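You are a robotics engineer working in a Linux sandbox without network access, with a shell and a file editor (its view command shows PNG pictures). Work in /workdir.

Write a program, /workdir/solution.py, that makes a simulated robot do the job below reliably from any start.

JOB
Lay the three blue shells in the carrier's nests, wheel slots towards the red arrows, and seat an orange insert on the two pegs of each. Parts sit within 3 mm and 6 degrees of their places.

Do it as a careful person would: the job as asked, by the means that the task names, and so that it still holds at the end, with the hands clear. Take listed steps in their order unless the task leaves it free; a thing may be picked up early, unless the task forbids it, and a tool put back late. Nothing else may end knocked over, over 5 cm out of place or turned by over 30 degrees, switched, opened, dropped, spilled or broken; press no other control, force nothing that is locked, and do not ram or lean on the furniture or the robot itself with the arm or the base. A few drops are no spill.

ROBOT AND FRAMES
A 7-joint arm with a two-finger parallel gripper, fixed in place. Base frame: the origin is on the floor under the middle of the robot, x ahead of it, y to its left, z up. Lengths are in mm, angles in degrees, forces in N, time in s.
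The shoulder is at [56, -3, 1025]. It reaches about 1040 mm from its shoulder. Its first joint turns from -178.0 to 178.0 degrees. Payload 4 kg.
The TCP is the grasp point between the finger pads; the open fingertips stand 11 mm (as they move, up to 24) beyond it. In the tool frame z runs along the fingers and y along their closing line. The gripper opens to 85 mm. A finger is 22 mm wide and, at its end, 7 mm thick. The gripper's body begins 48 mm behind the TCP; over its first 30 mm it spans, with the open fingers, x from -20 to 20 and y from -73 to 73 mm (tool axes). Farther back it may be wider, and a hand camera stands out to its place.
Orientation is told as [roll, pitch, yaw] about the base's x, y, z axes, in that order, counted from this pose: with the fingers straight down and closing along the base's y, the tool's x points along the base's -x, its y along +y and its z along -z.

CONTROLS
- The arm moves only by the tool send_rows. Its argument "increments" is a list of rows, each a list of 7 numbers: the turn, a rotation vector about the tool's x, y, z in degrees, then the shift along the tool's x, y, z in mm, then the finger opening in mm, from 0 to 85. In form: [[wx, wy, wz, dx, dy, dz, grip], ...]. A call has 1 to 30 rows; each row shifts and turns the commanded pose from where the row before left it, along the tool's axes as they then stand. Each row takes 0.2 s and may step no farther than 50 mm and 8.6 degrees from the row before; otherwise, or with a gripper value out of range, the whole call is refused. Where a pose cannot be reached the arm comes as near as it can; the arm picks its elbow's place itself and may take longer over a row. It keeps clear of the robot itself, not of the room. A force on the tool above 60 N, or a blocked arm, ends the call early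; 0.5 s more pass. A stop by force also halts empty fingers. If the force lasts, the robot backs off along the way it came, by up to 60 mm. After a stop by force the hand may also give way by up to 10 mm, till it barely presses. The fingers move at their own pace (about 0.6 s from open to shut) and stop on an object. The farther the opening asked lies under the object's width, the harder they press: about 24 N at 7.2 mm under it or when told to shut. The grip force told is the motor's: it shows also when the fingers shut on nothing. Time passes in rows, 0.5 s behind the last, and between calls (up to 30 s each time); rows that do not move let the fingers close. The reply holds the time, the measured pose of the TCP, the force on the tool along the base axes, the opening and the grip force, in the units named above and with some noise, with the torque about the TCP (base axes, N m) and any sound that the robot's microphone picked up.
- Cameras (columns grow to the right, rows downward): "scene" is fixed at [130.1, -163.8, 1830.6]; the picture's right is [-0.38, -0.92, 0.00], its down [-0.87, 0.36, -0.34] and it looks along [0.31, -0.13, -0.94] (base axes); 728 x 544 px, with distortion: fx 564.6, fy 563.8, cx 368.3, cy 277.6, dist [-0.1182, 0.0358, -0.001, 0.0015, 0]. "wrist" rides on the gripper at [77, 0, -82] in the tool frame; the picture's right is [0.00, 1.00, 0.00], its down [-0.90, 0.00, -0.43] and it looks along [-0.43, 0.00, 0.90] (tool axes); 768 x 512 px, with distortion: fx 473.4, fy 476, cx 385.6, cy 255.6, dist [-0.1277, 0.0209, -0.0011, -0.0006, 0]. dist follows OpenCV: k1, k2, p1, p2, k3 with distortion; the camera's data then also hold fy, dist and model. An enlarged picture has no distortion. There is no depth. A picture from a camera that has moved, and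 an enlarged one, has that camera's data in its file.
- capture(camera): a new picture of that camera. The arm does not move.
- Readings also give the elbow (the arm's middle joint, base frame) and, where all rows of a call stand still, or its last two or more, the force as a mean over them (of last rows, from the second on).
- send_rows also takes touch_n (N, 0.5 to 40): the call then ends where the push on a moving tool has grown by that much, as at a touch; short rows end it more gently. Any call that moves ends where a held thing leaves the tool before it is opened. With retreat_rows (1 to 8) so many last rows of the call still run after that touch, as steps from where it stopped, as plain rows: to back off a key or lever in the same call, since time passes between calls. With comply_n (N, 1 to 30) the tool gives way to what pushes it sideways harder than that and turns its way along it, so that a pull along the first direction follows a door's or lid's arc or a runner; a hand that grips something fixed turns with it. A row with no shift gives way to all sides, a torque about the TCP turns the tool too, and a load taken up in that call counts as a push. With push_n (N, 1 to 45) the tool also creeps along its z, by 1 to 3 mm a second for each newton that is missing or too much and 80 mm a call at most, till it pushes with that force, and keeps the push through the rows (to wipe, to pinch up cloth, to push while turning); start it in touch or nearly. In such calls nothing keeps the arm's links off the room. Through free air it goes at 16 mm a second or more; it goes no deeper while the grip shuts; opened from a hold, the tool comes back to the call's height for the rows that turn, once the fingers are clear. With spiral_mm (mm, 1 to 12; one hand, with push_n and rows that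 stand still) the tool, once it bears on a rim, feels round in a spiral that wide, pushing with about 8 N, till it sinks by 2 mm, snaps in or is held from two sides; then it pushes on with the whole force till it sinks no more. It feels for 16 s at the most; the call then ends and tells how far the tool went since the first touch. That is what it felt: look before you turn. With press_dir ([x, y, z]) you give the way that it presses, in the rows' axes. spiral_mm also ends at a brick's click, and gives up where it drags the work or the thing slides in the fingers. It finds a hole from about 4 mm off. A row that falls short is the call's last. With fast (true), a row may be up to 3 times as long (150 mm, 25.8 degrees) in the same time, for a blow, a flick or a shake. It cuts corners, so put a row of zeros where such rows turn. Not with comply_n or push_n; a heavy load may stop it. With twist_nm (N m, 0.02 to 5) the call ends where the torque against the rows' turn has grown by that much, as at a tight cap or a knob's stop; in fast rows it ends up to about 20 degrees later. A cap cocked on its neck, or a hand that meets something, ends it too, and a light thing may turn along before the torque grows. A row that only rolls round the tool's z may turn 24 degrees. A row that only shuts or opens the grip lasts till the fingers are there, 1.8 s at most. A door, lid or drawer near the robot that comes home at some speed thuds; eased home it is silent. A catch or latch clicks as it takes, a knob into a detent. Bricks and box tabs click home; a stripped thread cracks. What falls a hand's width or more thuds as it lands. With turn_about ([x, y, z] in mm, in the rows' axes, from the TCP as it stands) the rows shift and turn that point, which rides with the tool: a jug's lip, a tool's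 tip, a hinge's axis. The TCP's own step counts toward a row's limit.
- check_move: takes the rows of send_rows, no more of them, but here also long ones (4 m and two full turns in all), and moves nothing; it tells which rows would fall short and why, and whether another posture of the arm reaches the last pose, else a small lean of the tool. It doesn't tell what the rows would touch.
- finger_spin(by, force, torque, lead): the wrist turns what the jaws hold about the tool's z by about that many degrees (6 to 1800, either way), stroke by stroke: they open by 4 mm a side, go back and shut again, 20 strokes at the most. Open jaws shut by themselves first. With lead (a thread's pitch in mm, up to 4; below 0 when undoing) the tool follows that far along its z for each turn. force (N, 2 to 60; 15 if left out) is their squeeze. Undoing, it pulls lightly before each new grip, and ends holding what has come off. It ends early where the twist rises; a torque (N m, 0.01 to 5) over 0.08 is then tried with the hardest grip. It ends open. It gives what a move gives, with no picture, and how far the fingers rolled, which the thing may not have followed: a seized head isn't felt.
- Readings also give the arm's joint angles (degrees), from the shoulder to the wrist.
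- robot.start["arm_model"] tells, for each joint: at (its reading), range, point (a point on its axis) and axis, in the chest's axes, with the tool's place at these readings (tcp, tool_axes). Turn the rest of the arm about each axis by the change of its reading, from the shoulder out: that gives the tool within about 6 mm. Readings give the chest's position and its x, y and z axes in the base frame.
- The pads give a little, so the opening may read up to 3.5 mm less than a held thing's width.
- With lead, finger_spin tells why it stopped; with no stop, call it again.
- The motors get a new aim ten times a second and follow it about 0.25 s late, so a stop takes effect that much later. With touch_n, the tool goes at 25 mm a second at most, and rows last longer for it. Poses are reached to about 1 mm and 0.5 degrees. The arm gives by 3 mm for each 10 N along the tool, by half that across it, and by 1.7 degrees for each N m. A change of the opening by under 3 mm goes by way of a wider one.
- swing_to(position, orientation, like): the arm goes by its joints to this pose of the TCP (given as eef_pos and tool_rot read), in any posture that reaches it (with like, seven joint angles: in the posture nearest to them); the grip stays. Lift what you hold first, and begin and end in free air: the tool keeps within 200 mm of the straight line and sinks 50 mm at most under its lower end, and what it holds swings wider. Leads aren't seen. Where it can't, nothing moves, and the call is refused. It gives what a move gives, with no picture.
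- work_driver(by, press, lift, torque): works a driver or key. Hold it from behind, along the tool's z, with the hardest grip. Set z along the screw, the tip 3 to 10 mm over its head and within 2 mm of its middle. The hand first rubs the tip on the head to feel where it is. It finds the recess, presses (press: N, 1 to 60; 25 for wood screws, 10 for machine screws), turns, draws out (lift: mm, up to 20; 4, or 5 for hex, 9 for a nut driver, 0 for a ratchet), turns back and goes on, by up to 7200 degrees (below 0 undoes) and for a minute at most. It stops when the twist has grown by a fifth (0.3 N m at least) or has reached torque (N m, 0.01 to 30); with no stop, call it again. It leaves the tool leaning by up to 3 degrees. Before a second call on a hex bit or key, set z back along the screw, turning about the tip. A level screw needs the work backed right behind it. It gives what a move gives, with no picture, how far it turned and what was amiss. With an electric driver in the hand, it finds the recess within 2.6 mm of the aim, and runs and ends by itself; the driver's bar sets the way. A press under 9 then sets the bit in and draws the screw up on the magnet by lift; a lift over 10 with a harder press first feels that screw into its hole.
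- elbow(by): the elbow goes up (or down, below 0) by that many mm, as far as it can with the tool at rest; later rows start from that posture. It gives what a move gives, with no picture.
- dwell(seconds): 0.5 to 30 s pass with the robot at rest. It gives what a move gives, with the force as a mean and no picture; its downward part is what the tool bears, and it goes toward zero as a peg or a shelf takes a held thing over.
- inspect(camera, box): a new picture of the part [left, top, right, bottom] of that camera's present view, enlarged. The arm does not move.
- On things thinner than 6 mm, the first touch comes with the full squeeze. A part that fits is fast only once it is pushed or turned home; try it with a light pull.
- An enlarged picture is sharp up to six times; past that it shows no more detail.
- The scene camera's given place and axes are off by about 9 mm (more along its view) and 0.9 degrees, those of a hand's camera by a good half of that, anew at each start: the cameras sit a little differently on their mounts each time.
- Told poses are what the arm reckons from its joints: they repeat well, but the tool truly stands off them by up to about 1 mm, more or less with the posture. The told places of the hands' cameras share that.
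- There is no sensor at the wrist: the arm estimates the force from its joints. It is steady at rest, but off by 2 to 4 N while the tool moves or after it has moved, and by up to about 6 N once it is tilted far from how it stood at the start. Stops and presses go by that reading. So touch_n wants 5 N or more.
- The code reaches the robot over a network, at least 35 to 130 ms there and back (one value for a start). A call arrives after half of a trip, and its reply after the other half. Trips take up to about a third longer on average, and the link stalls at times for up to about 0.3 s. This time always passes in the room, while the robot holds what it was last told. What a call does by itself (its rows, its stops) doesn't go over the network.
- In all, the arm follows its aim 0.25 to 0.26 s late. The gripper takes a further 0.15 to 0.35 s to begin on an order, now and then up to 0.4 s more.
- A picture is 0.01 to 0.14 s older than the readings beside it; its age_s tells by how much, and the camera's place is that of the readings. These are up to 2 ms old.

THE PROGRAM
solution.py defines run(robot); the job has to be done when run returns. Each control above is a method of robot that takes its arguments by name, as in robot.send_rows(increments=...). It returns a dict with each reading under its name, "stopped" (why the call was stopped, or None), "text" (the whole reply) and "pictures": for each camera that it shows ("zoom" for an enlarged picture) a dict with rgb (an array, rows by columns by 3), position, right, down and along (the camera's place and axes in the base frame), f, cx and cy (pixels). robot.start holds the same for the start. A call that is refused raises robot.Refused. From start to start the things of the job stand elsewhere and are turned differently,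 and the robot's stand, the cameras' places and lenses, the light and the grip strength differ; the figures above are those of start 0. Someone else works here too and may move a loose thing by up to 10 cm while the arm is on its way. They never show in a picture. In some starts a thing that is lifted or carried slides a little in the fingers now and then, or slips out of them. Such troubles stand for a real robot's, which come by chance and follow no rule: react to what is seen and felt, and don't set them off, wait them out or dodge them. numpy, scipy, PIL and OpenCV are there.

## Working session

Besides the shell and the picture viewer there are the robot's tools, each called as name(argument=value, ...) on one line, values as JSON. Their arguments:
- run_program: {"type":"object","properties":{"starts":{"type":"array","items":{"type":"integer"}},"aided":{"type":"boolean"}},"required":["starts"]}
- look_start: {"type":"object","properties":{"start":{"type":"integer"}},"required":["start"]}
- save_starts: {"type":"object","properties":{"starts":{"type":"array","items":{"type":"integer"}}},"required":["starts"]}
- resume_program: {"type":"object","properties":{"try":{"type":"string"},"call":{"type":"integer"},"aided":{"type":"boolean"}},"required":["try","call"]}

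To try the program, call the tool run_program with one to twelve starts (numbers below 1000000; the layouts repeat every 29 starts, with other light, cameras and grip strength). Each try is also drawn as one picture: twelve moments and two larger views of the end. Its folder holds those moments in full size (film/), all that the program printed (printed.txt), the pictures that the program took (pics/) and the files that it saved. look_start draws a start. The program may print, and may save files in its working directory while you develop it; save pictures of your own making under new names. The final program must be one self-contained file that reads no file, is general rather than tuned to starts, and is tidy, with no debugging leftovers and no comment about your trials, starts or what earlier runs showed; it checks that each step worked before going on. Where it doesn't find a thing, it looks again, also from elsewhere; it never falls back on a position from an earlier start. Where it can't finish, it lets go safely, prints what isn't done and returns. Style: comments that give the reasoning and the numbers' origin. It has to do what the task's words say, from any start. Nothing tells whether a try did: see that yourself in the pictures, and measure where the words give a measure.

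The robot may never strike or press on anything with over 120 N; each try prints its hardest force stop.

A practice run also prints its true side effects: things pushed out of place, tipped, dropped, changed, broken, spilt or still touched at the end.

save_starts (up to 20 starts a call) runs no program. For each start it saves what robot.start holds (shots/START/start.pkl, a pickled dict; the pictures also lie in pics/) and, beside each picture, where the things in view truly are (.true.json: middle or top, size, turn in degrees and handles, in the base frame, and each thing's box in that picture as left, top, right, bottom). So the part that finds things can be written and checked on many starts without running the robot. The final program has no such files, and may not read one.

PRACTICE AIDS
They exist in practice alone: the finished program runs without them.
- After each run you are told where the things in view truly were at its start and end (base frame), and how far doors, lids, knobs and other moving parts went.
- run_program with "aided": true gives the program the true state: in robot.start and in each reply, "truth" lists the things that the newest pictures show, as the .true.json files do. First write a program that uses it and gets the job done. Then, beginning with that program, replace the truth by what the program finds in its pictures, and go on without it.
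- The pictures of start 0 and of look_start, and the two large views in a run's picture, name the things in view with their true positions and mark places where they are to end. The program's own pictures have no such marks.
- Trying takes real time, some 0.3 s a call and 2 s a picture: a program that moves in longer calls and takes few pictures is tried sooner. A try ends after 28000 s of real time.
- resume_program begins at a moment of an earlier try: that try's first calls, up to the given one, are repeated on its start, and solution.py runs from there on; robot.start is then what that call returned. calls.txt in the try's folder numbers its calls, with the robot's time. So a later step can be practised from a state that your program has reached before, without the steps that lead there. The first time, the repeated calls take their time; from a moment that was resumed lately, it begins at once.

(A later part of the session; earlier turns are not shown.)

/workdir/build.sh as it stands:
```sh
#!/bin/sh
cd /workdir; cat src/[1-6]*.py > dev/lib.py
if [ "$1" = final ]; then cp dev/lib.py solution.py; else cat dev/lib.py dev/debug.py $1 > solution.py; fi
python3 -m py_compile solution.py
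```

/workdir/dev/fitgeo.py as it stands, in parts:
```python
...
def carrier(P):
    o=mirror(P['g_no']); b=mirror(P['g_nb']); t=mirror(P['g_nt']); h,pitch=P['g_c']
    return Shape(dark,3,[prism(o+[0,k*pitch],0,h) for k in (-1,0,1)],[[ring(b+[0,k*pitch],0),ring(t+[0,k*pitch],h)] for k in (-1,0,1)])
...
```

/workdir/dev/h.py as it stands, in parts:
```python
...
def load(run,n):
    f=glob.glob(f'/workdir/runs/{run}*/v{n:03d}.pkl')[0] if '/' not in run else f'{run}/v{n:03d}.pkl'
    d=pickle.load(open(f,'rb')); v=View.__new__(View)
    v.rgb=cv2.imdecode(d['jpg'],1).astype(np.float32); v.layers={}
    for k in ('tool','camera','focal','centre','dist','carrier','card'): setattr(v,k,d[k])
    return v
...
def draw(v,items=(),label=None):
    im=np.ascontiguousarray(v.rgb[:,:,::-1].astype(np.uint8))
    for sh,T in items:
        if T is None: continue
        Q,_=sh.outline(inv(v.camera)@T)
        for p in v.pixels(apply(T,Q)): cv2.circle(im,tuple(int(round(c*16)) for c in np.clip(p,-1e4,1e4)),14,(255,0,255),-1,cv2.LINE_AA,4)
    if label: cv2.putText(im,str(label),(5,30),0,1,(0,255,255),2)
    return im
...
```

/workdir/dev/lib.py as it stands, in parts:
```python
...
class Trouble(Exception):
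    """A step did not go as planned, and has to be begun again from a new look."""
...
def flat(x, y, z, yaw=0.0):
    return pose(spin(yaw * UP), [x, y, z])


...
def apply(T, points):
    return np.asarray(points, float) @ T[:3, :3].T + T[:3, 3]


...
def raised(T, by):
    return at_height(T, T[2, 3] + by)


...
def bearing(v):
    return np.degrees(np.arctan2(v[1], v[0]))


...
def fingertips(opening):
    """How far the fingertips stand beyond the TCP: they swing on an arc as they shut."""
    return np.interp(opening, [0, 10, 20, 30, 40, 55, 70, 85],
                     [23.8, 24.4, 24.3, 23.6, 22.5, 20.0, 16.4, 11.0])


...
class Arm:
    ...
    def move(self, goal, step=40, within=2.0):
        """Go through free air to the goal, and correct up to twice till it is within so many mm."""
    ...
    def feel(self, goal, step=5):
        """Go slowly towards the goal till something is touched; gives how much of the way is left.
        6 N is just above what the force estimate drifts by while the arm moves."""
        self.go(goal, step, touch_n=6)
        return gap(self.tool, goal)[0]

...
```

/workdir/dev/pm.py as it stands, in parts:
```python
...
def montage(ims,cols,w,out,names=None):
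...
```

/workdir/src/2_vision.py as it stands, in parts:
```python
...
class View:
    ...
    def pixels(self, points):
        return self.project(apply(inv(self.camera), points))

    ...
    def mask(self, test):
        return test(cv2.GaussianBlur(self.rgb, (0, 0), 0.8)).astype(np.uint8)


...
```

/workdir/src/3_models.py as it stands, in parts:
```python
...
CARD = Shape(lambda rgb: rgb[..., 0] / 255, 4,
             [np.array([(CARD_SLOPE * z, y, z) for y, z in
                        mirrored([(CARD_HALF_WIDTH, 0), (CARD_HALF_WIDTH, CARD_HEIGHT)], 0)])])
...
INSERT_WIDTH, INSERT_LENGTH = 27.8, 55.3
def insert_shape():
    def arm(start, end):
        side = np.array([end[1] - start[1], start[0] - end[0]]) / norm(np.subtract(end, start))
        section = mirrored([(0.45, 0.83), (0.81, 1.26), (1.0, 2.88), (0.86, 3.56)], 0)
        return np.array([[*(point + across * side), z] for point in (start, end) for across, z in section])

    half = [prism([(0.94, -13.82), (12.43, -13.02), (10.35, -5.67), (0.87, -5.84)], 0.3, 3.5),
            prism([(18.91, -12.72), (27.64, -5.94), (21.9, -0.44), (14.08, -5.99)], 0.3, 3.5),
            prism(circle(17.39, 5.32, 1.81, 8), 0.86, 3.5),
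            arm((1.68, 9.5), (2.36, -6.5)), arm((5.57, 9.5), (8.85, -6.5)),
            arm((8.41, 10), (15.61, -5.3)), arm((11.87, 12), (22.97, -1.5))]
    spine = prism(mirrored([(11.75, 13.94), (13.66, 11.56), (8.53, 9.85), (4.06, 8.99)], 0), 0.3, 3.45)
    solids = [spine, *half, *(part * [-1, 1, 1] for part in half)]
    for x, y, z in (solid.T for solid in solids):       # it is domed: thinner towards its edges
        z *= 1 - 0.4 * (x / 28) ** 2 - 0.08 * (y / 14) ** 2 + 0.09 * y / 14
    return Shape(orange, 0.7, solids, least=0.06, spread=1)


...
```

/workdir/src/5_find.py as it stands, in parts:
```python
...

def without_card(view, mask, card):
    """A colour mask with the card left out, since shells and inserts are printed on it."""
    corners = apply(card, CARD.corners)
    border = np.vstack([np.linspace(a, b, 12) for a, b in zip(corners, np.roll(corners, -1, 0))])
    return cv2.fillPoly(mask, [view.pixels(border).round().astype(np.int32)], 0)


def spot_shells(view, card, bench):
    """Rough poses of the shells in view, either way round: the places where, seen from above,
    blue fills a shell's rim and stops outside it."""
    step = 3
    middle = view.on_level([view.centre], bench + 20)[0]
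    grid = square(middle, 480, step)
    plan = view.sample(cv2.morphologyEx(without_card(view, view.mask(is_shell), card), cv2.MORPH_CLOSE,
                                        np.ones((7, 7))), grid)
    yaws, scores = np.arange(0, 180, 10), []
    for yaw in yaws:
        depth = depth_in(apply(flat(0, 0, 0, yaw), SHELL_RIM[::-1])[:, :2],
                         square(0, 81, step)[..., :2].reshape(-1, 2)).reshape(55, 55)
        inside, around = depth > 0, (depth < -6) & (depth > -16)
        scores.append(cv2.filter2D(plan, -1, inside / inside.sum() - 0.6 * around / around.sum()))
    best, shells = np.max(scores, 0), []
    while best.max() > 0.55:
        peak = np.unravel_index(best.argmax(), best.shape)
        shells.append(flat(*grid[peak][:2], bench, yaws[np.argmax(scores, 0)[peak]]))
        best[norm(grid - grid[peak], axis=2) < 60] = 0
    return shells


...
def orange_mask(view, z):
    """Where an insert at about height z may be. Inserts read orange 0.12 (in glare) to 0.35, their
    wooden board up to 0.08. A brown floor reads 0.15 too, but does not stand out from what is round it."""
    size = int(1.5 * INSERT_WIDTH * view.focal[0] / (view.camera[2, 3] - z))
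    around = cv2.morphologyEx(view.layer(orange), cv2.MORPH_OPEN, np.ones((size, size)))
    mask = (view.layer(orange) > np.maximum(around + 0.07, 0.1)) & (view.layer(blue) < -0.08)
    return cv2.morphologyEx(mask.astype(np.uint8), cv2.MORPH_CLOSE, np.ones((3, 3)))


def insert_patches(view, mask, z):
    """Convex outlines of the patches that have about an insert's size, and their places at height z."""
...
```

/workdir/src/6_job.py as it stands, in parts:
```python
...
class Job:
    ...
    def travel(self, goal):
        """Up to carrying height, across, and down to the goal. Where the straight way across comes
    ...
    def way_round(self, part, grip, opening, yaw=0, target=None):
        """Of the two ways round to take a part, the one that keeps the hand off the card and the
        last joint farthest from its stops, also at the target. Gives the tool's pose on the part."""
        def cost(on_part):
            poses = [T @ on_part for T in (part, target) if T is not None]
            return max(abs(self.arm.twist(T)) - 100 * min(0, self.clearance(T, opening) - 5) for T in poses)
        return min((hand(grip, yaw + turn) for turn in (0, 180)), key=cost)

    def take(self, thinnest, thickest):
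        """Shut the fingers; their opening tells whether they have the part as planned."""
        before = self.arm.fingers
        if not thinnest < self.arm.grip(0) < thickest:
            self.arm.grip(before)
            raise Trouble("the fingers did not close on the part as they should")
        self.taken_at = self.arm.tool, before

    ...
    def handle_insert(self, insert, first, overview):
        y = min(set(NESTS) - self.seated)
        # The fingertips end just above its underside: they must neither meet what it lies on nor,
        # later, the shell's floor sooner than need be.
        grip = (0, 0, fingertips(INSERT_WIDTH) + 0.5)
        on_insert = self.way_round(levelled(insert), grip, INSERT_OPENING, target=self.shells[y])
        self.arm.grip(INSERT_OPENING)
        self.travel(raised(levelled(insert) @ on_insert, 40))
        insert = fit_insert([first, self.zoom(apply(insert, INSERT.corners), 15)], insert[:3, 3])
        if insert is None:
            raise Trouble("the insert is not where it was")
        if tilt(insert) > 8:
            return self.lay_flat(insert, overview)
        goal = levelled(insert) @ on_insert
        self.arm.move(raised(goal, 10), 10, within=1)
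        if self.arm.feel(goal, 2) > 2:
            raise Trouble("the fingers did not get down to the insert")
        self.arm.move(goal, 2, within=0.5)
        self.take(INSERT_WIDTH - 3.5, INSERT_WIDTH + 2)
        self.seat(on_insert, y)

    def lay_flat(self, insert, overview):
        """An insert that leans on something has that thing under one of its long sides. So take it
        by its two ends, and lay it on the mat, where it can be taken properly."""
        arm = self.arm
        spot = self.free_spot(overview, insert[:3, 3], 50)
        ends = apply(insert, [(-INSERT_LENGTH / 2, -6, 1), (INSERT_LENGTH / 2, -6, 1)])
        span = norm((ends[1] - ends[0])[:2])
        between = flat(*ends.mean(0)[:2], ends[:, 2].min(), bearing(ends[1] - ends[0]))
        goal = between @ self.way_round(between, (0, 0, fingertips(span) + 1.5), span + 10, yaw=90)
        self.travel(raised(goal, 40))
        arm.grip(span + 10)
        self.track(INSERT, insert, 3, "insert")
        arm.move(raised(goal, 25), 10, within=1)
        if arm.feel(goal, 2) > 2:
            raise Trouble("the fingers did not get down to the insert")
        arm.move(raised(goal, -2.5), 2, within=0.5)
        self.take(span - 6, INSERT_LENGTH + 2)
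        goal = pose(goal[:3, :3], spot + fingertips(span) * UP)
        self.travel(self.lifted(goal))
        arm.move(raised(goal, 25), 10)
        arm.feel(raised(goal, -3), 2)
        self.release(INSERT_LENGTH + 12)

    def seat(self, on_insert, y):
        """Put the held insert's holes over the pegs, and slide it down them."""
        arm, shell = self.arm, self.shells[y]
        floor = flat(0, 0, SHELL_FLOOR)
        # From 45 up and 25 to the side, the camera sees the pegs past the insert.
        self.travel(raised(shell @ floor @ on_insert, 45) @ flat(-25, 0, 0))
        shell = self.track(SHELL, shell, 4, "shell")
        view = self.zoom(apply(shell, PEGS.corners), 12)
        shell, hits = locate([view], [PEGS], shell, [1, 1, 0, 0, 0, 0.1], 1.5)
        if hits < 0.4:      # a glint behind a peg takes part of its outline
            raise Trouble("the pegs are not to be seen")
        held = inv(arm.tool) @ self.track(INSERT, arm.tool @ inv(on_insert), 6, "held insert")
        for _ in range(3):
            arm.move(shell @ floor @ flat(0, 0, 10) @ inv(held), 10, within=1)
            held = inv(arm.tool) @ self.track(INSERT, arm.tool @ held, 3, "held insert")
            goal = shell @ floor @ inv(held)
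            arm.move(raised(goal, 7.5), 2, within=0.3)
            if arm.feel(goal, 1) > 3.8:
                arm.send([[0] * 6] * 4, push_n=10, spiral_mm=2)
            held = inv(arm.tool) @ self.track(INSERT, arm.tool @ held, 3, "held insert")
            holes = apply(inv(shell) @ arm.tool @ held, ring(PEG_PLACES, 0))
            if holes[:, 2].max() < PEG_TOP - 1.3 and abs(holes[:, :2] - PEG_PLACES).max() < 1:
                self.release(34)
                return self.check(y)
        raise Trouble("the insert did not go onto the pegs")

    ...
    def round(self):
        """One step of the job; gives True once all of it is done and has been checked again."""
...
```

run_program(starts=[32,33,34,37,38,39,40,42,43,48,49,50])

```text
start 32: the program ran to its end; ended at 37 s after 23 calls; force stops 0; side effects: none; picture: runs/013_start32/film.png
truly, at the start (base frame, mm): blue mouse shell middle [464.0, -366.0, 774.0], turned -170.0 degrees; orange button insert middle [438.0, 110.0, 780.0], turned -88.0 degrees; blue mouse shell middle [567.0, -495.0, 774.0], turned -25.0 degrees; orange button insert middle [489.0, 100.0, 779.0], turned -97.0 degrees; blue mouse shell middle [544.0, -665.0, 774.0], turned 138.0 degrees; orange button insert middle [562.0, 110.0, 780.0], turned -89.0 degrees
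truly, at the end (base frame, mm): blue mouse shell middle [464.0, -366.0, 774.0], turned -170.0 degrees; orange button insert middle [438.0, 110.0, 780.0], turned -88.0 degrees; blue mouse shell middle [567.0, -495.0, 774.0], turned -25.0 degrees; orange button insert middle [489.0, 100.0, 779.0], turned -97.0 degrees; blue mouse shell middle [544.0, -665.0, 774.0], turned 138.0 degrees; orange button insert middle [562.0, 110.0, 780.0], turned -89.0 degrees; new scroll wheel middle [506.0, 320.0, 781.0], turned -90.0 degrees; shell carrier middle [505.0, -125.0, 769.0], turned -90.0 degrees; leaflet middle [677.0, -100.0, 902.0], turned -90.0 degrees; mouse shell middle [895.0, 69.0, 777.0], turned 25.0 degrees; instruction card middle [630.0, 490.0, 835.0], turned -90.0 degrees; mouse shell middle [868.0, -61.0, 793.0], turned 107.0 degrees
8 (-15.1 225.2 6.7 y-96.5 t21.0,0.0) [95.3, 25.7, -12.0]

start 33: the program ran to its end; ended at 37 s after 21 calls; force stops 0; side effects: none; picture: runs/013_start33/film.png
truly, at the start (base frame, mm): blue mouse shell middle [543.0, -599.0, 774.0], turned 106.0 degrees; orange button insert middle [388.0, 160.0, 780.0], turned -88.0 degrees; blue mouse shell middle [477.0, -416.0, 774.0], turned -174.0 degrees; orange button insert middle [432.0, 150.0, 777.0], turned -88.0 degrees; blue mouse shell middle [366.0, -584.0, 774.0], turned 135.0 degrees; orange button insert middle [512.0, 160.0, 780.0], turned -89.0 degrees; shell carrier middle [455.0, -75.0, 769.0], turned -90.0 degrees
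truly, at the end (base frame, mm): blue mouse shell middle [543.0, -599.0, 774.0], turned 106.0 degrees; orange button insert middle [388.0, 160.0, 780.0], turned -88.0 degrees; blue mouse shell middle [477.0, -416.0, 774.0], turned -174.0 degrees; orange button insert middle [432.0, 150.0, 777.0], turned -88.0 degrees; blue mouse shell middle [366.0, -584.0, 774.0], turned 135.0 degrees; orange button insert middle [512.0, 160.0, 780.0], turned -89.0 degrees; new scroll wheel middle [456.0, 370.0, 781.0], turned -90.0 degrees; scorched mouse shell middle [630.0, 250.0, 774.0], turned 62.0 degrees; shell carrier middle [455.0, -75.0, 769.0], turned -90.0 degrees; leaflet middle [627.0, -50.0, 902.0], turned -90.0 degrees; cracked scroll wheel middle [470.0, 507.0, 796.0], turned -90.0 degrees; teal button plate middle [470.0, 511.0, 802.0], turned -90.0 degrees; returned mouse middle [470.0, 540.0, 792.0], turned -90.0 degrees; mouse shell middle [811.0, -6.0, 774.0], turned 91.0 degrees; instruction card middle [580.0, 540.0, 835.0], turned -90.0 degrees; mouse shell middle [845.0, 119.0, 777.0], turned 25.0 degrees
11 (-21.6 224.9 4.4 y-87.7 t0.4,-33.3) [94.8, 25.3, -12.0]

start 34: the program ran to its end; ended at 36 s after 21 calls; force stops 0; side effects: none; picture: runs/013_start34/film.png
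truly, at the start (base frame, mm): blue mouse shell middle [433.0, -305.0, 774.0], turned 2.0 degrees; orange button insert middle [388.0, 160.0, 780.0], turned -88.0 degrees; blue mouse shell middle [420.0, -417.0, 774.0], turned -3.0 degrees; orange button insert middle [443.0, 149.0, 779.0], turned -102.0 degrees; blue mouse shell middle [416.0, -584.0, 774.0], turned 78.0 degrees; orange button insert middle [512.0, 160.0, 780.0], turned -89.0 degrees; shell carrier middle [455.0, -75.0, 769.0], turned -90.0 degrees; leaflet middle [627.0, -50.0, 902.0], turned -90.0 degrees
truly, at the end (base frame, mm): blue mouse shell middle [433.0, -305.0, 774.0], turned 2.0 degrees; orange button insert middle [388.0, 160.0, 780.0], turned -88.0 degrees; blue mouse shell middle [420.0, -417.0, 774.0], turned -3.0 degrees; orange button insert middle [443.0, 149.0, 779.0], turned -102.0 degrees; blue mouse shell middle [416.0, -584.0, 774.0], turned 78.0 degrees; orange button insert middle [512.0, 160.0, 780.0], turned -89.0 degrees; new scroll wheel middle [456.0, 370.0, 781.0], turned -90.0 degrees; shell carrier middle [455.0, -75.0, 769.0], turned -90.0 degrees; leaflet middle [627.0, -50.0, 902.0], turned -90.0 degrees; mouse shell middle [845.0, 119.0, 777.0], turned 25.0 degrees; instruction card middle [580.0, 540.0, 835.0], turned -90.0 degrees; mouse shell middle [880.0, 63.0, 797.0], turned 24.0 degrees
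10 (-11.4 224.3 6.2 y-100.9 t20.6,0.1) [94.3, 25.7, -12.0]

start 37: the program ran to its end; ended at 36 s after 19 calls; force stops 0; side effects: none; picture: runs/013_start37/film.png
truly, at the start (base frame, mm): blue mouse shell middle [513.0, -322.0, 774.0], turned -13.0 degrees; orange button insert middle [488.0, 160.0, 780.0], turned -88.0 degrees; blue mouse shell middle [594.0, -463.0, 774.0], turned 35.0 degrees; orange button insert middle [552.0, 150.0, 780.0], turned -92.0 degrees; blue mouse shell middle [599.0, -637.0, 774.0], turned 72.0 degrees; orange button insert middle [612.0, 160.0, 780.0], turned -89.0 degrees; shell carrier middle [555.0, -75.0, 769.0], turned -90.0 degrees; leaflet middle [727.0, -50.0, 902.0], turned -90.0 degrees
truly, at the end (base frame, mm): blue mouse shell middle [513.0, -322.0, 774.0], turned -13.0 degrees; orange button insert middle [488.0, 160.0, 780.0], turned -88.0 degrees; blue mouse shell middle [594.0, -463.0, 774.0], turned 35.0 degrees; orange button insert middle [552.0, 150.0, 780.0], turned -92.0 degrees; blue mouse shell middle [599.0, -637.0, 774.0], turned 72.0 degrees; orange button insert middle [612.0, 160.0, 780.0], turned -89.0 degrees; scorched mouse shell middle [730.0, 250.0, 774.0], turned 62.0 degrees; new scroll wheel middle [556.0, 370.0, 781.0], turned -90.0 degrees; shell carrier middle [555.0, -75.0, 769.0], turned -90.0 degrees; leaflet middle [727.0, -50.0, 902.0], turned -90.0 degrees; mouse shell middle [945.0, 119.0, 777.0], turned 25.0 degrees; mouse shell middle [918.0, -11.0, 793.0], turned 107.0 degrees; mouse shell middle [980.0, 63.0, 797.0], turned 24.0 degrees
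7 (-3.2 225.3 6.6 y-91.4 t20.4,-0.1) [96.4, 25.6, -12.0]

start 38: the program ran to its end; ended at 35 s after 19 calls; force stops 0; side effects: none; picture: runs/013_start38/film.png
truly, at the start (base frame, mm): blue mouse shell middle [441.0, -340.0, 774.0], turned -7.0 degrees; orange button insert middle [388.0, 110.0, 780.0], turned -88.0 degrees; blue mouse shell middle [486.0, -460.0, 774.0], turned 12.0 degrees; orange button insert middle [446.0, 96.0, 778.0], turned -92.0 degrees; blue mouse shell middle [415.0, -619.0, 774.0], turned 64.0 degrees; orange button insert middle [512.0, 117.0, 780.0], turned -90.0 degrees; leaflet middle [627.0, -100.0, 902.0], turned -90.0 degrees; shell carrier middle [455.0, -125.0, 769.0], turned -90.0 degrees
truly, at the end (base frame, mm): blue mouse shell middle [441.0, -340.0, 774.0], turned -7.0 degrees; orange button insert middle [388.0, 110.0, 780.0], turned -88.0 degrees; blue mouse shell middle [486.0, -460.0, 774.0], turned 12.0 degrees; orange button insert middle [446.0, 96.0, 778.0], turned -92.0 degrees; blue mouse shell middle [415.0, -619.0, 774.0], turned 64.0 degrees; orange button insert middle [512.0, 117.0, 780.0], turned -90.0 degrees; scorched mouse shell middle [630.0, 200.0, 774.0], turned 62.0 degrees; new scroll wheel middle [456.0, 320.0, 781.0], turned -90.0 degrees; shell carrier middle [455.0, -125.0, 769.0], turned -90.0 degrees; leaflet middle [627.0, -100.0, 902.0], turned -90.0 degrees; teal button plate middle [470.0, 461.0, 802.0], turned -90.0 degrees; returned mouse middle [470.0, 490.0, 792.0], turned -90.0 degrees; instruction card middle [580.0, 490.0, 835.0], turned -90.0 degrees; mouse shell middle [880.0, 13.0, 797.0], turned 24.0 degrees
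7 (-8.9 221.5 5.2 y-91.6 t17.8,0.0) [94.3, 26.1, -12.0]

start 39: the program ran to its end; ended at 37 s after 21 calls; force stops 0; side effects: none; picture: runs/013_start39/film.png
truly, at the start (base frame, mm): blue mouse shell middle [591.0, -391.0, 774.0], turned 83.0 degrees; orange button insert middle [488.0, 160.0, 780.0], turned -88.0 degrees; blue mouse shell middle [459.0, -488.0, 774.0], turned 97.0 degrees; orange button insert middle [563.0, 149.0, 779.0], turned -93.0 degrees; blue mouse shell middle [638.0, -567.0, 774.0], turned -104.0 degrees; orange button insert middle [612.0, 160.0, 780.0], turned -89.0 degrees
truly, at the end (base frame, mm): blue mouse shell middle [591.0, -391.0, 774.0], turned 83.0 degrees; orange button insert middle [488.0, 160.0, 780.0], turned -88.0 degrees; blue mouse shell middle [459.0, -488.0, 774.0], turned 97.0 degrees; orange button insert middle [563.0, 149.0, 779.0], turned -93.0 degrees; blue mouse shell middle [638.0, -567.0, 774.0], turned -104.0 degrees; orange button insert middle [612.0, 160.0, 780.0], turned -89.0 degrees; scorched mouse shell middle [730.0, 250.0, 774.0], turned 62.0 degrees; new scroll wheel middle [556.0, 370.0, 781.0], turned -90.0 degrees; shell carrier middle [555.0, -75.0, 769.0], turned -90.0 degrees; leaflet middle [723.0, -64.0, 902.0], turned -90.0 degrees; mouse shell middle [945.0, 119.0, 777.0], turned 25.0 degrees; mouse shell middle [980.0, 63.0, 797.0], turned 24.0 degrees; mouse shell middle [948.0, -58.0, 808.0], turned 105.0 degrees
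7 (7.7 224.3 6.2 y-92.2 t19.8,-0.0) [92.4, 11.6, -12.0]

start 40: the program ran to its end; ended at 37 s after 23 calls; force stops 0; side effects: none; picture: runs/013_start40/film.png
truly, at the start (base frame, mm): blue mouse shell middle [380.0, -327.0, 774.0], turned -169.0 degrees; orange button insert middle [388.0, 210.0, 780.0], turned -88.0 degrees; blue mouse shell middle [532.0, -401.0, 774.0], turned 66.0 degrees; orange button insert middle [463.0, 198.0, 779.0], turned -94.0 degrees; blue mouse shell middle [458.0, -575.0, 774.0], turned 121.0 degrees; orange button insert middle [512.0, 210.0, 780.0], turned -89.0 degrees
truly, at the end (base frame, mm): blue mouse shell middle [380.0, -327.0, 774.0], turned -169.0 degrees; orange button insert middle [388.0, 210.0, 780.0], turned -88.0 degrees; blue mouse shell middle [532.0, -401.0, 774.0], turned 66.0 degrees; orange button insert middle [463.0, 198.0, 779.0], turned -94.0 degrees; blue mouse shell middle [458.0, -575.0, 774.0], turned 121.0 degrees; orange button insert middle [512.0, 210.0, 780.0], turned -89.0 degrees; scorched mouse shell middle [630.0, 300.0, 774.0], turned 62.0 degrees; new scroll wheel middle [456.0, 420.0, 781.0], turned -90.0 degrees; shell carrier middle [455.0, -25.0, 769.0], turned -90.0 degrees; leaflet middle [627.0, 0.0, 902.0], turned -90.0 degrees; cracked scroll wheel middle [470.0, 557.0, 796.0], turned -90.0 degrees; teal button plate middle [470.0, 561.0, 802.0], turned -90.0 degrees; mouse shell middle [845.0, 169.0, 777.0], turned 25.0 degrees; mouse shell middle [818.0, 39.0, 793.0], turned 107.0 degrees; returned mouse middle [470.0, 590.0, 792.0], turned -90.0 degrees; instruction card middle [580.0, 590.0, 835.0], turned -90.0 degrees
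6 (7.7 224.0 5.9 y-91.1 t22.6,13.5) [93.9, 26.4, -12.0]

start 42: the program ran to its end; ended at 35 s after 19 calls; force stops 0; side effects: none; picture: runs/013_start42/film.png
truly, at the start (base frame, mm): blue mouse shell middle [256.0, -538.0, 774.0], turned -56.0 degrees; orange button insert middle [529.0, -161.0, 780.0], turned -133.0 degrees; blue mouse shell middle [155.0, -651.0, 774.0], turned -46.0 degrees; orange button insert middle [555.0, -205.0, 779.0], turned -139.0 degrees; blue mouse shell middle [88.0, -756.0, 774.0], turned -46.0 degrees; orange button insert middle [617.0, -249.0, 780.0], turned -134.0 degrees; shell carrier middle [410.0, -375.0, 769.0], turned -135.0 degrees; leaflet middle [549.0, -478.0, 902.0], turned -135.0 degrees
truly, at the end (base frame, mm): blue mouse shell middle [256.0, -538.0, 774.0], turned -56.0 degrees; orange button insert middle [529.0, -161.0, 780.0], turned -133.0 degrees; blue mouse shell middle [155.0, -651.0, 774.0], turned -46.0 degrees; orange button insert middle [555.0, -205.0, 779.0], turned -139.0 degrees; blue mouse shell middle [88.0, -756.0, 774.0], turned -46.0 degrees; orange button insert middle [617.0, -249.0, 780.0], turned -134.0 degrees; scorched mouse shell middle [764.0, -269.0, 774.0], turned 17.0 degrees; new scroll wheel middle [725.0, -61.0, 781.0], turned -135.0 degrees; shell carrier middle [410.0, -375.0, 769.0], turned -135.0 degrees; leaflet middle [549.0, -478.0, 902.0], turned -135.0 degrees; teal button plate middle [835.0, 29.0, 802.0], turned -135.0 degrees; returned mouse middle [856.0, 49.0, 792.0], turned -135.0 degrees; instruction card middle [933.0, -28.0, 835.0], turned -135.0 degrees
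8 (-17.0 223.1 6.3 y-94.7 t18.3,-3.8) [95.8, 25.7, -12.0]

start 43: the program ran to its end; ended at 37 s after 21 calls; force stops 0; side effects: none; picture: runs/013_start43/film.png
truly, at the start (base frame, mm): blue mouse shell middle [540.0, -317.0, 774.0], turned 17.0 degrees; orange button insert middle [488.0, 160.0, 780.0], turned -88.0 degrees; blue mouse shell middle [546.0, -452.0, 774.0], turned 170.0 degrees; orange button insert middle [565.0, 148.0, 778.0], turned -97.0 degrees; blue mouse shell middle [499.0, -599.0, 774.0], turned 143.0 degrees; orange button insert middle [612.0, 160.0, 780.0], turned -89.0 degrees
truly, at the end (base frame, mm): blue mouse shell middle [540.0, -317.0, 774.0], turned 17.0 degrees; orange button insert middle [488.0, 160.0, 780.0], turned -88.0 degrees; blue mouse shell middle [546.0, -452.0, 774.0], turned 170.0 degrees; orange button insert middle [565.0, 148.0, 778.0], turned -97.0 degrees; blue mouse shell middle [499.0, -599.0, 774.0], turned 143.0 degrees; orange button insert middle [612.0, 160.0, 780.0], turned -89.0 degrees; scorched mouse shell middle [730.0, 250.0, 774.0], turned 62.0 degrees; shell carrier middle [555.0, -75.0, 769.0], turned -90.0 degrees; leaflet middle [727.0, -50.0, 902.0], turned -90.0 degrees; cracked scroll wheel middle [570.0, 507.0, 796.0], turned -90.0 degrees; teal button plate middle [570.0, 511.0, 802.0], turned -90.0 degrees; mouse shell middle [945.0, 118.0, 777.0], turned 25.0 degrees; returned mouse middle [570.0, 540.0, 792.0], turned -90.0 degrees; instruction card middle [680.0, 540.0, 835.0], turned -90.0 degrees; mouse shell middle [980.0, 63.0, 797.0], turned 24.0 degrees; mouse shell middle [948.0, -59.0, 808.0], turned 105.0 degrees
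7 (10.4 223.4 4.9 y-93.2 t23.2,16.6) [96.8, 25.5, -12.0]

start 48: the program ran to its end; ended at 37 s after 22 calls; force stops 0; side effects: none; picture: runs/013_start48/film.png
truly, at the start (base frame, mm): blue mouse shell middle [510.0, -304.0, 774.0], turned -9.0 degrees; orange button insert middle [488.0, 160.0, 780.0], turned -88.0 degrees; blue mouse shell middle [588.0, -485.0, 774.0], turned 65.0 degrees; orange button insert middle [563.0, 146.0, 778.0], turned -95.0 degrees; blue mouse shell middle [445.0, -578.0, 774.0], turned 77.0 degrees; orange button insert middle [612.0, 160.0, 780.0], turned -89.0 degrees
truly, at the end (base frame, mm): blue mouse shell middle [510.0, -304.0, 774.0], turned -9.0 degrees; orange button insert middle [488.0, 160.0, 780.0], turned -88.0 degrees; blue mouse shell middle [588.0, -485.0, 774.0], turned 65.0 degrees; orange button insert middle [563.0, 146.0, 778.0], turned -95.0 degrees; blue mouse shell middle [445.0, -578.0, 774.0], turned 77.0 degrees; orange button insert middle [612.0, 160.0, 780.0], turned -89.0 degrees; scorched mouse shell middle [730.0, 250.0, 774.0], turned 62.0 degrees; shell carrier middle [555.0, -75.0, 769.0], turned -90.0 degrees; new scroll wheel middle [556.0, 370.0, 781.0], turned -90.0 degrees; leaflet middle [727.0, -50.0, 902.0], turned -90.0 degrees; mouse shell middle [945.0, 119.0, 777.0], turned 25.0 degrees; mouse shell middle [918.0, -11.0, 793.0], turned 107.0 degrees; instruction card middle [680.0, 540.0, 835.0], turned -90.0 degrees; mouse shell middle [980.0, 63.0, 797.0], turned 24.0 degrees; mouse shell middle [948.0, -58.0, 808.0], turned 105.0 degrees
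5 (8.7 220.4 4.3 y-91.4 t20.9,16.1) [95.8, 25.7, -12.0]

start 49: the program ran to its end; ended at 33 s after 19 calls; force stops 0; side effects: none; picture: runs/013_start49/film.png
truly, at the start (base frame, mm): blue mouse shell middle [190.0, -467.0, 774.0], turned -51.0 degrees; orange button insert middle [494.0, -126.0, 780.0], turned -133.0 degrees; blue mouse shell middle [102.0, -547.0, 774.0], turned 135.0 degrees; orange button insert middle [526.0, -174.0, 779.0], turned -144.0 degrees; blue mouse shell middle [37.0, -712.0, 774.0], turned 111.0 degrees; orange button insert middle [581.0, -214.0, 780.0], turned -134.0 degrees; leaflet middle [514.0, -443.0, 902.0], turned -135.0 degrees; shell carrier middle [375.0, -339.0, 769.0], turned -135.0 degrees
truly, at the end (base frame, mm): blue mouse shell middle [190.0, -467.0, 774.0], turned -51.0 degrees; orange button insert middle [494.0, -126.0, 780.0], turned -133.0 degrees; blue mouse shell middle [102.0, -547.0, 774.0], turned 135.0 degrees; orange button insert middle [526.0, -174.0, 779.0], turned -144.0 degrees; blue mouse shell middle [37.0, -712.0, 774.0], turned 111.0 degrees; orange button insert middle [581.0, -214.0, 780.0], turned -134.0 degrees; scorched mouse shell middle [728.0, -234.0, 774.0], turned 17.0 degrees; new scroll wheel middle [690.0, -26.0, 781.0], turned -135.0 degrees; shell carrier middle [375.0, -339.0, 769.0], turned -135.0 degrees; leaflet middle [514.0, -443.0, 902.0], turned -135.0 degrees; cracked scroll wheel middle [797.0, 62.0, 796.0], turned -135.0 degrees; teal button plate middle [800.0, 64.0, 802.0], turned -135.0 degrees; returned mouse middle [820.0, 85.0, 792.0], turned -135.0 degrees; instruction card middle [898.0, 7.0, 835.0], turned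 -135.0 degrees
8 (-9.9 224.4 6.4 y-98.1 t20.7,0.0) [95.2, 25.7, -12.0]

start 50: the program ran to its end; ended at 36 s after 21 calls; force stops 0; side effects: none; picture: runs/013_start50/film.png
truly, at the start (base frame, mm): blue mouse shell middle [503.0, -355.0, 774.0], turned -8.0 degrees; orange button insert middle [488.0, 110.0, 780.0], turned -88.0 degrees; blue mouse shell middle [629.0, -499.0, 774.0], turned -93.0 degrees; orange button insert middle [558.0, 95.0, 778.0], turned -92.0 degrees; blue mouse shell middle [485.0, -555.0, 774.0], turned 84.0 degrees; orange button insert middle [612.0, 110.0, 780.0], turned -89.0 degrees
truly, at the end (base frame, mm): blue mouse shell middle [503.0, -355.0, 774.0], turned -8.0 degrees; orange button insert middle [488.0, 110.0, 780.0], turned -88.0 degrees; blue mouse shell middle [629.0, -499.0, 774.0], turned -93.0 degrees; orange button insert middle [558.0, 95.0, 778.0], turned -92.0 degrees; blue mouse shell middle [485.0, -555.0, 774.0], turned 84.0 degrees; orange button insert middle [612.0, 110.0, 780.0], turned -89.0 degrees; scorched mouse shell middle [730.0, 200.0, 774.0], turned 62.0 degrees; shell carrier middle [555.0, -125.0, 769.0], turned -90.0 degrees; new scroll wheel middle [556.0, 320.0, 781.0], turned -90.0 degrees; leaflet middle [727.0, -100.0, 902.0], turned -90.0 degrees; teal button plate middle [570.0, 461.0, 802.0], turned -90.0 degrees; mouse shell middle [859.0, -142.0, 782.0], turned 62.0 degrees; returned mouse middle [570.0, 490.0, 792.0], turned -90.0 degrees; instruction card middle [680.0, 490.0, 835.0], turned -90.0 degrees; mouse shell middle [948.0, -109.0, 808.0], turned 105.0 degrees
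7 (2.6 221.0 4.9 y-91.7 t17.4,0.0) [95.8, 25.4, -12.0]
```

```bash
cd /workdir/dev; cat > t3.py <<'E'
from h import *
ims=[];ims2=[]
for d in sorted(glob.glob('/workdir/runs/013_start*')):
    n=len(glob.glob(d+'/v*.pkl')); v=load(d,n); ims.append(draw(v,label=d[-2:]))
    v=load(d,n-2); z=v.carrier[2,3]+3; m=without_card(v,orange_mask(v,z),v.card); im=draw(v); im[m>0]=(255,0,255)
    for px,p in insert_patches(v,m,z): cv2.polylines(im,[px.astype(np.int32)],True,(0,255,255),2)
    ims2.append(im)
montage(ims,4,450,'/tmp/a.png'); montage(ims2[:4],2,600,'/tmp/b.png')
E
python3 t3.py
```

```text
(no output)
```

View /tmp/a.png

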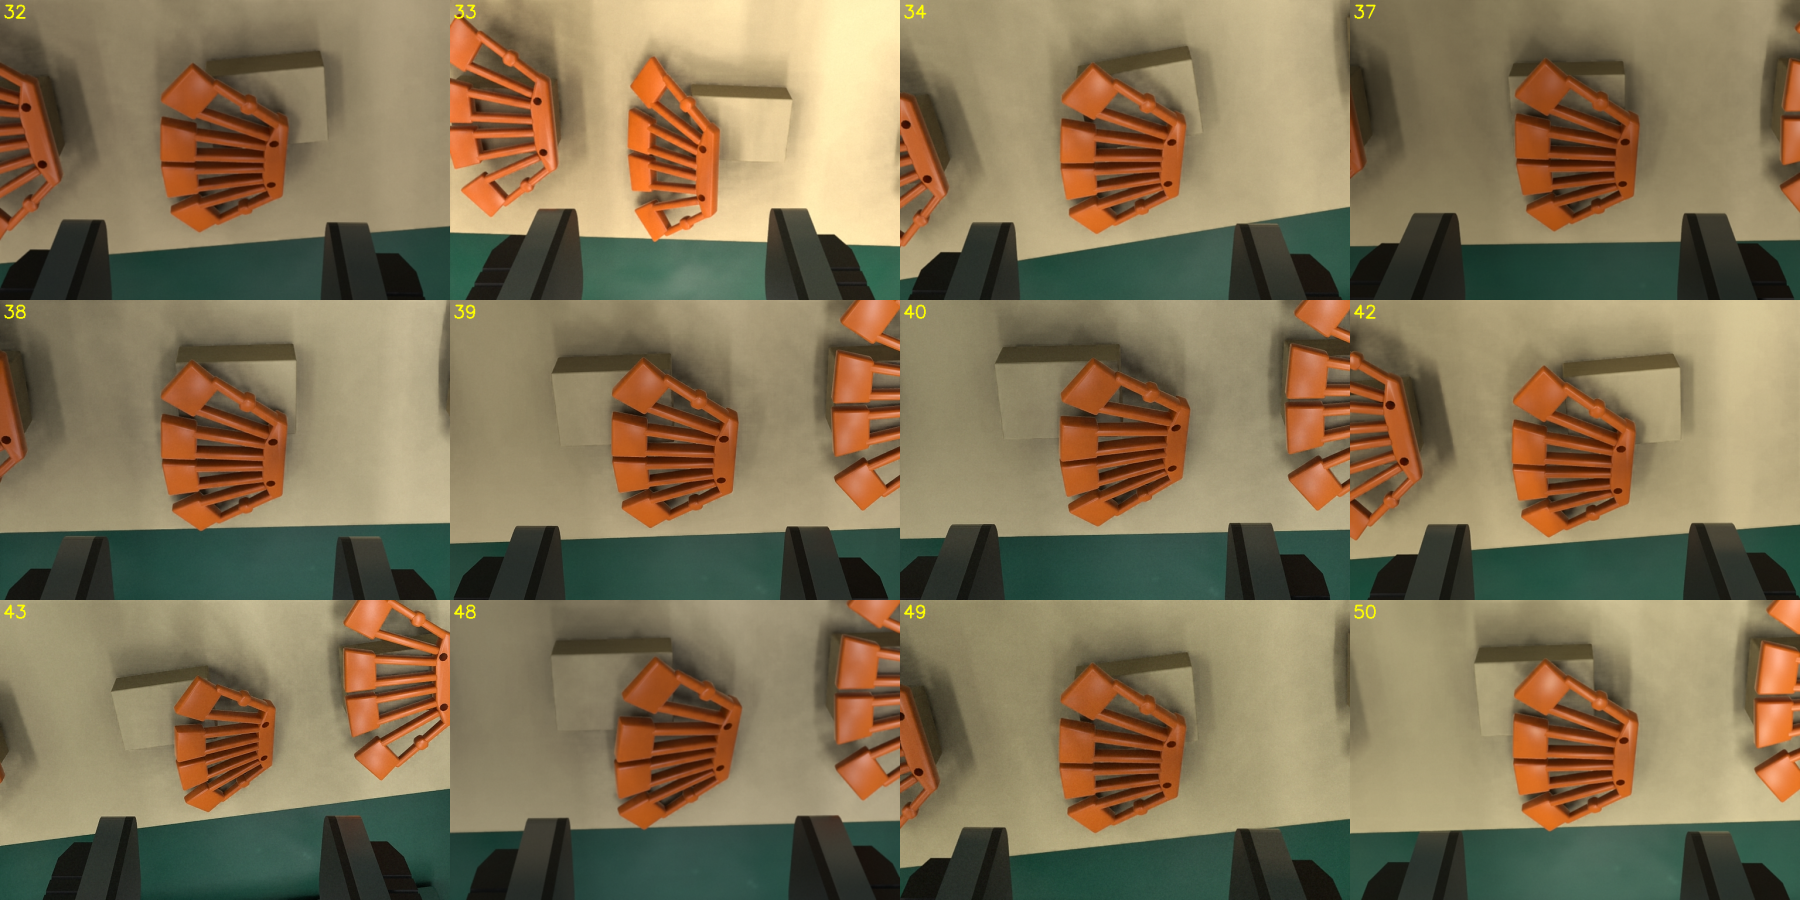

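View /tmp/b.png

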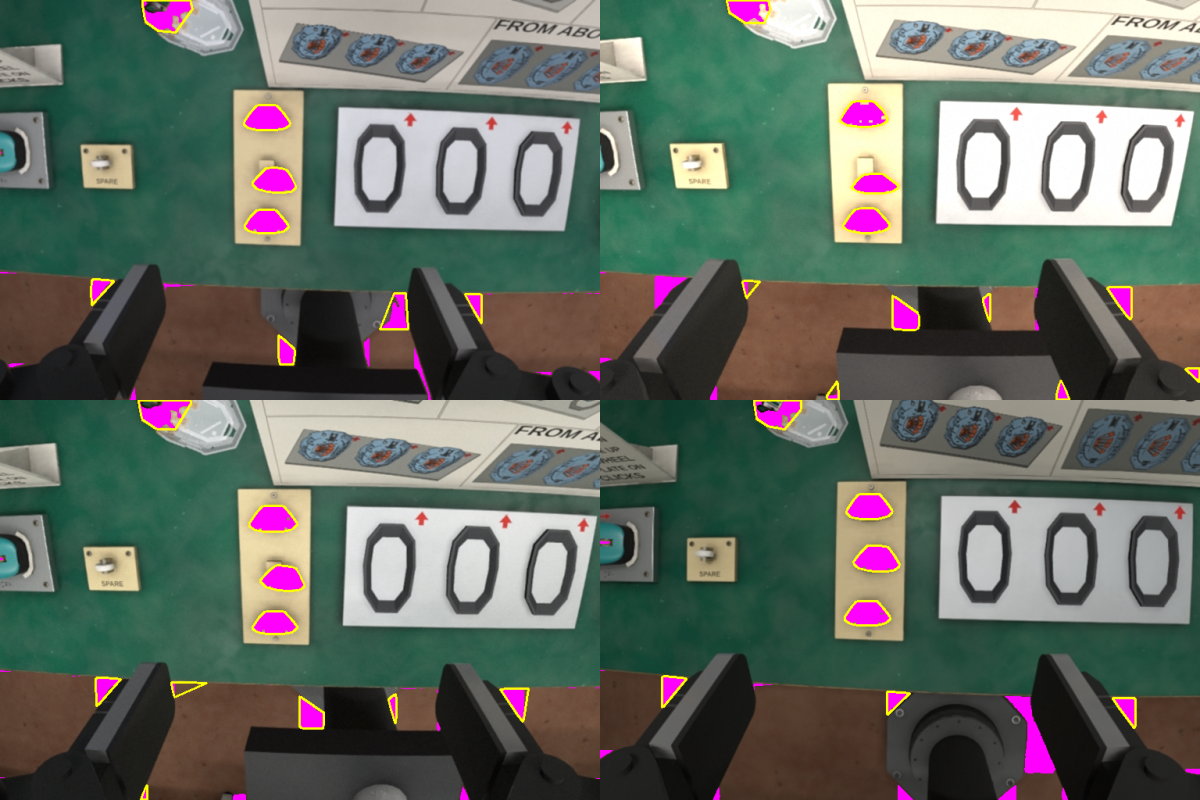

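```bash
cd /workdir; python3 - <<'E'
p='src/3_models.py'; s=open(p).read()
s=s.replace('''        z *= 1 - 0.4 * (x / 28) ** 2 - 0.08 * (y / 14) ** 2 + 0.09 * y / 14
''','''        z[:] = 1 + z * (1 - 0.4 * (x / 28) ** 2 - 0.08 * (y / 14) ** 2 + 0.09 * y / 14)
''').replace("# it is domed: thinner towards its edges","# it stands 1 high, and thins towards its edges")
open(p,'w').write(s)
p='src/5_find.py'; s=open(p).read()
a=s.index('def without_card'); b=s.index('def spot_shells')
s=s[:a]+'''def on_bench(view, mask, card):
    """What of a mask lies within the mat's outline, and not on the card, which has parts printed on it."""
    mat = cv2.findNonZero(cv2.morphologyEx(view.mask(is_mat), cv2.MORPH_OPEN, np.ones((7, 7))))
    if mat is None:
        return 0 * mask
    corners = apply(card, CARD.corners)
    border = np.vstack([np.linspace(a, b, 12) for a, b in zip(corners, np.roll(corners, -1, 0))])
    bench = cv2.fillPoly(0 * mask, [cv2.convexHull(mat)], 1)
    return mask * cv2.fillPoly(bench, [view.pixels(border).round().astype(np.int32)], 0)


'''+s[b:]
s=s.replace("without_card(","on_bench(")
s=s.replace('''Inserts read orange 0.12 (in glare) to 0.35, their
    wooden board up to 0.08. A brown floor reads 0.15 too, but does not stand out from what is round it."""''','''Inserts read orange 0.12 (in glare) to 0.35, and
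    their wooden board 0 to 0.08 with the light, so the limit follows what is round them."""''')
open(p,'w').write(s)
p='src/6_job.py'; s=open(p).read()
s=s.replace("without_card(","on_bench(")
a=s.index('        # The fingertips end just above its'); b=s.index('        on_insert = self.way_round(levelled')
s=s[:a]+'''        # Fingertips that do not reach its underside ride over it. Any deeper than 2, and they would
        # meet the shell's floor before the pegs are well in the holes.
        grip = (0, 0, fingertips(INSERT_WIDTH) - 2)
'''+s[b:]
s=s.replace('''        if self.arm.feel(goal, 2) > 2:
            raise Trouble("the fingers did not get down to the insert")
        self.arm.move(goal, 2, within=0.5)
        self.take(INSERT_WIDTH - 3.5, INSERT_WIDTH + 2)
        self.seat(on_insert, y)
''','''        if self.arm.feel(goal, 2) > 2.5:
            raise Trouble("the fingers did not get down to the insert")
        self.take(INSERT_WIDTH - 3.5, INSERT_WIDTH + 2)
        self.seat(inv(insert) @ self.arm.tool, y)
''')
s=s.replace('''        ends = apply(insert, [(-INSERT_LENGTH / 2, -6, 1), (INSERT_LENGTH / 2, -6, 1)])
''','''        ends = apply(insert, [(-INSERT_LENGTH / 2, -6, 0), (INSERT_LENGTH / 2, -6, 0)])
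''')
s=s.replace('''        between = flat(*ends.mean(0)[:2], ends[:, 2].min(), bearing(ends[1] - ends[0]))
        goal = between @ self.way_round(between, (0, 0, fingertips(span) + 1.5), span + 10, yaw=90)
''','''        between = flat(*ends.mean(0)[:2], ends[:, 2].min(), bearing(ends[1] - ends[0]))
        goal = between @ self.way_round(between, (0, 0, fingertips(span + 10) - 1), span + 10, yaw=90)
''')
s=s.replace('''        if arm.feel(goal, 2) > 2:
            raise Trouble("the fingers did not get down to the insert")
        arm.move(raised(goal, -2.5), 2, within=0.5)
''','''        if arm.feel(goal, 2) > 3:
            raise Trouble("the fingers did not get down to the insert")
''')
s=s.replace("if arm.feel(goal, 1) > 3.8:","if arm.feel(goal, 1) > 3.4:")
s=s.replace("self.travel(raised(shell @ floor @ on_insert, 45) @ flat(-25, 0, 0))","self.travel(raised(shell @ floor @ on_insert, 45) @ flat(-25, 0, 0))")
open(p,'w').write(s)
E
./build.sh
cat > dev/lg.sh <<'E'
#!/bin/sh
# lg.sh run from-pattern [lines]
f=$(ls -d /workdir/runs/$1*|tail -1)/log.txt
awk -v p="$2" -v k="${4:-1}" '$0~p{n++} n>=k' $f | sed 's/ t [0-9.]* \[.*$//; s/ -> None / -> /; s/{.within.: [0-9.]*}//; s/^ *//' | cut -c1-190 | head -${3:-60}
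E
chmod +x dev/lg.sh
```

```text
(no output)
```

run_program(starts=[0,33,43])

```text
start 0: the program ran to its end; ended at 395 s after 247 calls; force stops 0; side effects: none; picture: runs/014_start0/film.png
truly, at the start (base frame, mm): blue mouse shell middle [452.0, -296.0, 774.0], turned -7.0 degrees; orange button insert middle [438.0, 156.0, 780.0], turned -82.0 degrees; blue mouse shell middle [476.0, -425.0, 774.0], turned 9.0 degrees; orange button insert middle [499.0, 150.0, 779.0], turned -97.0 degrees; blue mouse shell middle [458.0, -622.0, 774.0], turned 96.0 degrees; orange button insert middle [562.0, 160.0, 780.0], turned -89.0 degrees; shell carrier middle [505.0, -75.0, 769.0], turned -90.0 degrees
truly, at the end (base frame, mm): blue mouse shell middle [505.0, 26.0, 786.0], turned 0.0 degrees; orange button insert middle [505.0, -175.0, 776.0], turned -1.0 degrees; blue mouse shell middle [504.0, -75.0, 786.0], turned 0.0 degrees; orange button insert middle [505.0, -75.0, 776.0], turned 0.0 degrees; blue mouse shell middle [505.0, -175.0, 786.0], turned -1.0 degrees; orange button insert middle [505.0, 26.0, 776.0], turned 0.0 degrees; shell carrier middle [505.0, -75.0, 769.0], turned -90.0 degrees; leaflet middle [677.0, -50.0, 902.0], turned -90.0 degrees; scorched mouse shell middle [680.0, 250.0, 774.0], turned 62.0 degrees; mouse shell middle [868.0, -11.0, 793.0], turned 107.0 degrees; mouse shell middle [898.0, -58.0, 808.0], turned 105.0 degrees; mouse shell middle [895.0, 119.0, 777.0], turned 25.0 degrees
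Done: three shells lie in the nests, each with an insert seated on its pegs.

start 33: the program ran to its end; ended at 441 s after 272 calls; force stops 0; side effects: none; picture: runs/014_start33/film.png
truly, at the start (base frame, mm): blue mouse shell middle [543.0, -599.0, 774.0], turned 106.0 degrees; orange button insert middle [388.0, 160.0, 780.0], turned -88.0 degrees; blue mouse shell middle [477.0, -416.0, 774.0], turned -174.0 degrees; orange button insert middle [432.0, 150.0, 777.0], turned -88.0 degrees; blue mouse shell middle [366.0, -584.0, 774.0], turned 135.0 degrees; orange button insert middle [512.0, 160.0, 780.0], turned -89.0 degrees; shell carrier middle [455.0, -75.0, 769.0], turned -90.0 degrees
truly, at the end (base frame, mm): blue mouse shell middle [505.0, -346.0, 785.0], turned 72.0 degrees; orange button insert middle [388.0, 160.0, 780.0], turned -88.0 degrees; blue mouse shell middle [460.0, -158.0, 791.0], turned -84.0 degrees; orange button insert middle [432.0, 150.0, 777.0], turned -88.0 degrees; blue mouse shell middle [512.0, -350.0, 774.0], turned 69.0 degrees; orange button insert middle [512.0, 160.0, 780.0], turned -89.0 degrees; shell carrier middle [455.0, -75.0, 769.0], turned -90.0 degrees; leaflet middle [627.0, -50.0, 902.0], turned -90.0 degrees; mouse shell middle [848.0, -58.0, 808.0], turned 105.0 degrees
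Setback: the arm was stopped: stopped in row 20: the held thing left the tool; the commanded pose is now the measured one
Setback: something lies under the part
Setback: the arm was stopped: stopped in row 21: the held thing left the tool; the commanded pose is now the measured one
Setback: no loose shell was found
Setback: something lies under the part
Setback: something lies under the part
Setback: no loose shell was found
Setback: the arm did not reach its goal
Setback: something lies under the part
Setback: something lies under the part
Setback: the shell is not where it was
Setback: the shell is not where it was
Not done: 3 of the shells are not known to lie in their nests, and 3 of the inserts are not known to be seated.

start 43: the program ran to its end; ended at 370 s after 253 calls; force stops 0; side effects: none; picture: runs/014_start43/film.png
truly, at the start (base frame, mm): blue mouse shell middle [540.0, -317.0, 774.0], turned 17.0 degrees; orange button insert middle [488.0, 160.0, 780.0], turned -88.0 degrees; blue mouse shell middle [546.0, -452.0, 774.0], turned 170.0 degrees; orange button insert middle [565.0, 148.0, 778.0], turned -97.0 degrees; blue mouse shell middle [499.0, -599.0, 774.0], turned 143.0 degrees; orange button insert middle [612.0, 160.0, 780.0], turned -89.0 degrees
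truly, at the end (base frame, mm): blue mouse shell middle [555.0, 25.0, 786.0], turned 0.0 degrees; orange button insert middle [555.0, -176.0, 776.0], turned 0.0 degrees; blue mouse shell middle [554.0, -75.0, 786.0], turned 0.0 degrees; orange button insert middle [549.0, 133.0, 770.0], turned -50.0 degrees; blue mouse shell middle [555.0, -176.0, 786.0], turned 0.0 degrees; orange button insert middle [612.0, 160.0, 780.0], turned -89.0 degrees; shell carrier middle [555.0, -75.0, 769.0], turned -90.0 degrees; scorched mouse shell middle [730.0, 250.0, 774.0], turned 62.0 degrees; leaflet middle [727.0, -50.0, 902.0], turned -90.0 degrees; new scroll wheel middle [556.0, 370.0, 781.0], turned -90.0 degrees; cracked scroll wheel middle [570.0, 507.0, 796.0], turned -90.0 degrees; teal button plate middle [570.0, 511.0, 802.0], turned -90.0 degrees; mouse shell middle [945.0, 118.0, 777.0], turned 25.0 degrees; returned mouse middle [570.0, 540.0, 792.0], turned -90.0 degrees; instruction card middle [680.0, 540.0, 835.0], turned -90.0 degrees; mouse shell middle [980.0, 63.0, 797.0], turned 24.0 degrees
Setback: the arm was stopped: stopped in row 19: the held thing left the tool; the commanded pose is now the measured one
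Setback: the shell is not where it was
Setback: the arm was stopped: stopped in row 11: the held thing left the tool; the commanded pose is now the measured one
Setback: the fingers did not get down to the insert
Setback: the fingers did not get down to the insert
Setback: the fingers did not get down to the insert
Setback: the fingers did not get down to the insert
Not done: 0 of the shells are not known to lie in their nests, and 2 of the inserts are not known to be seated.
```

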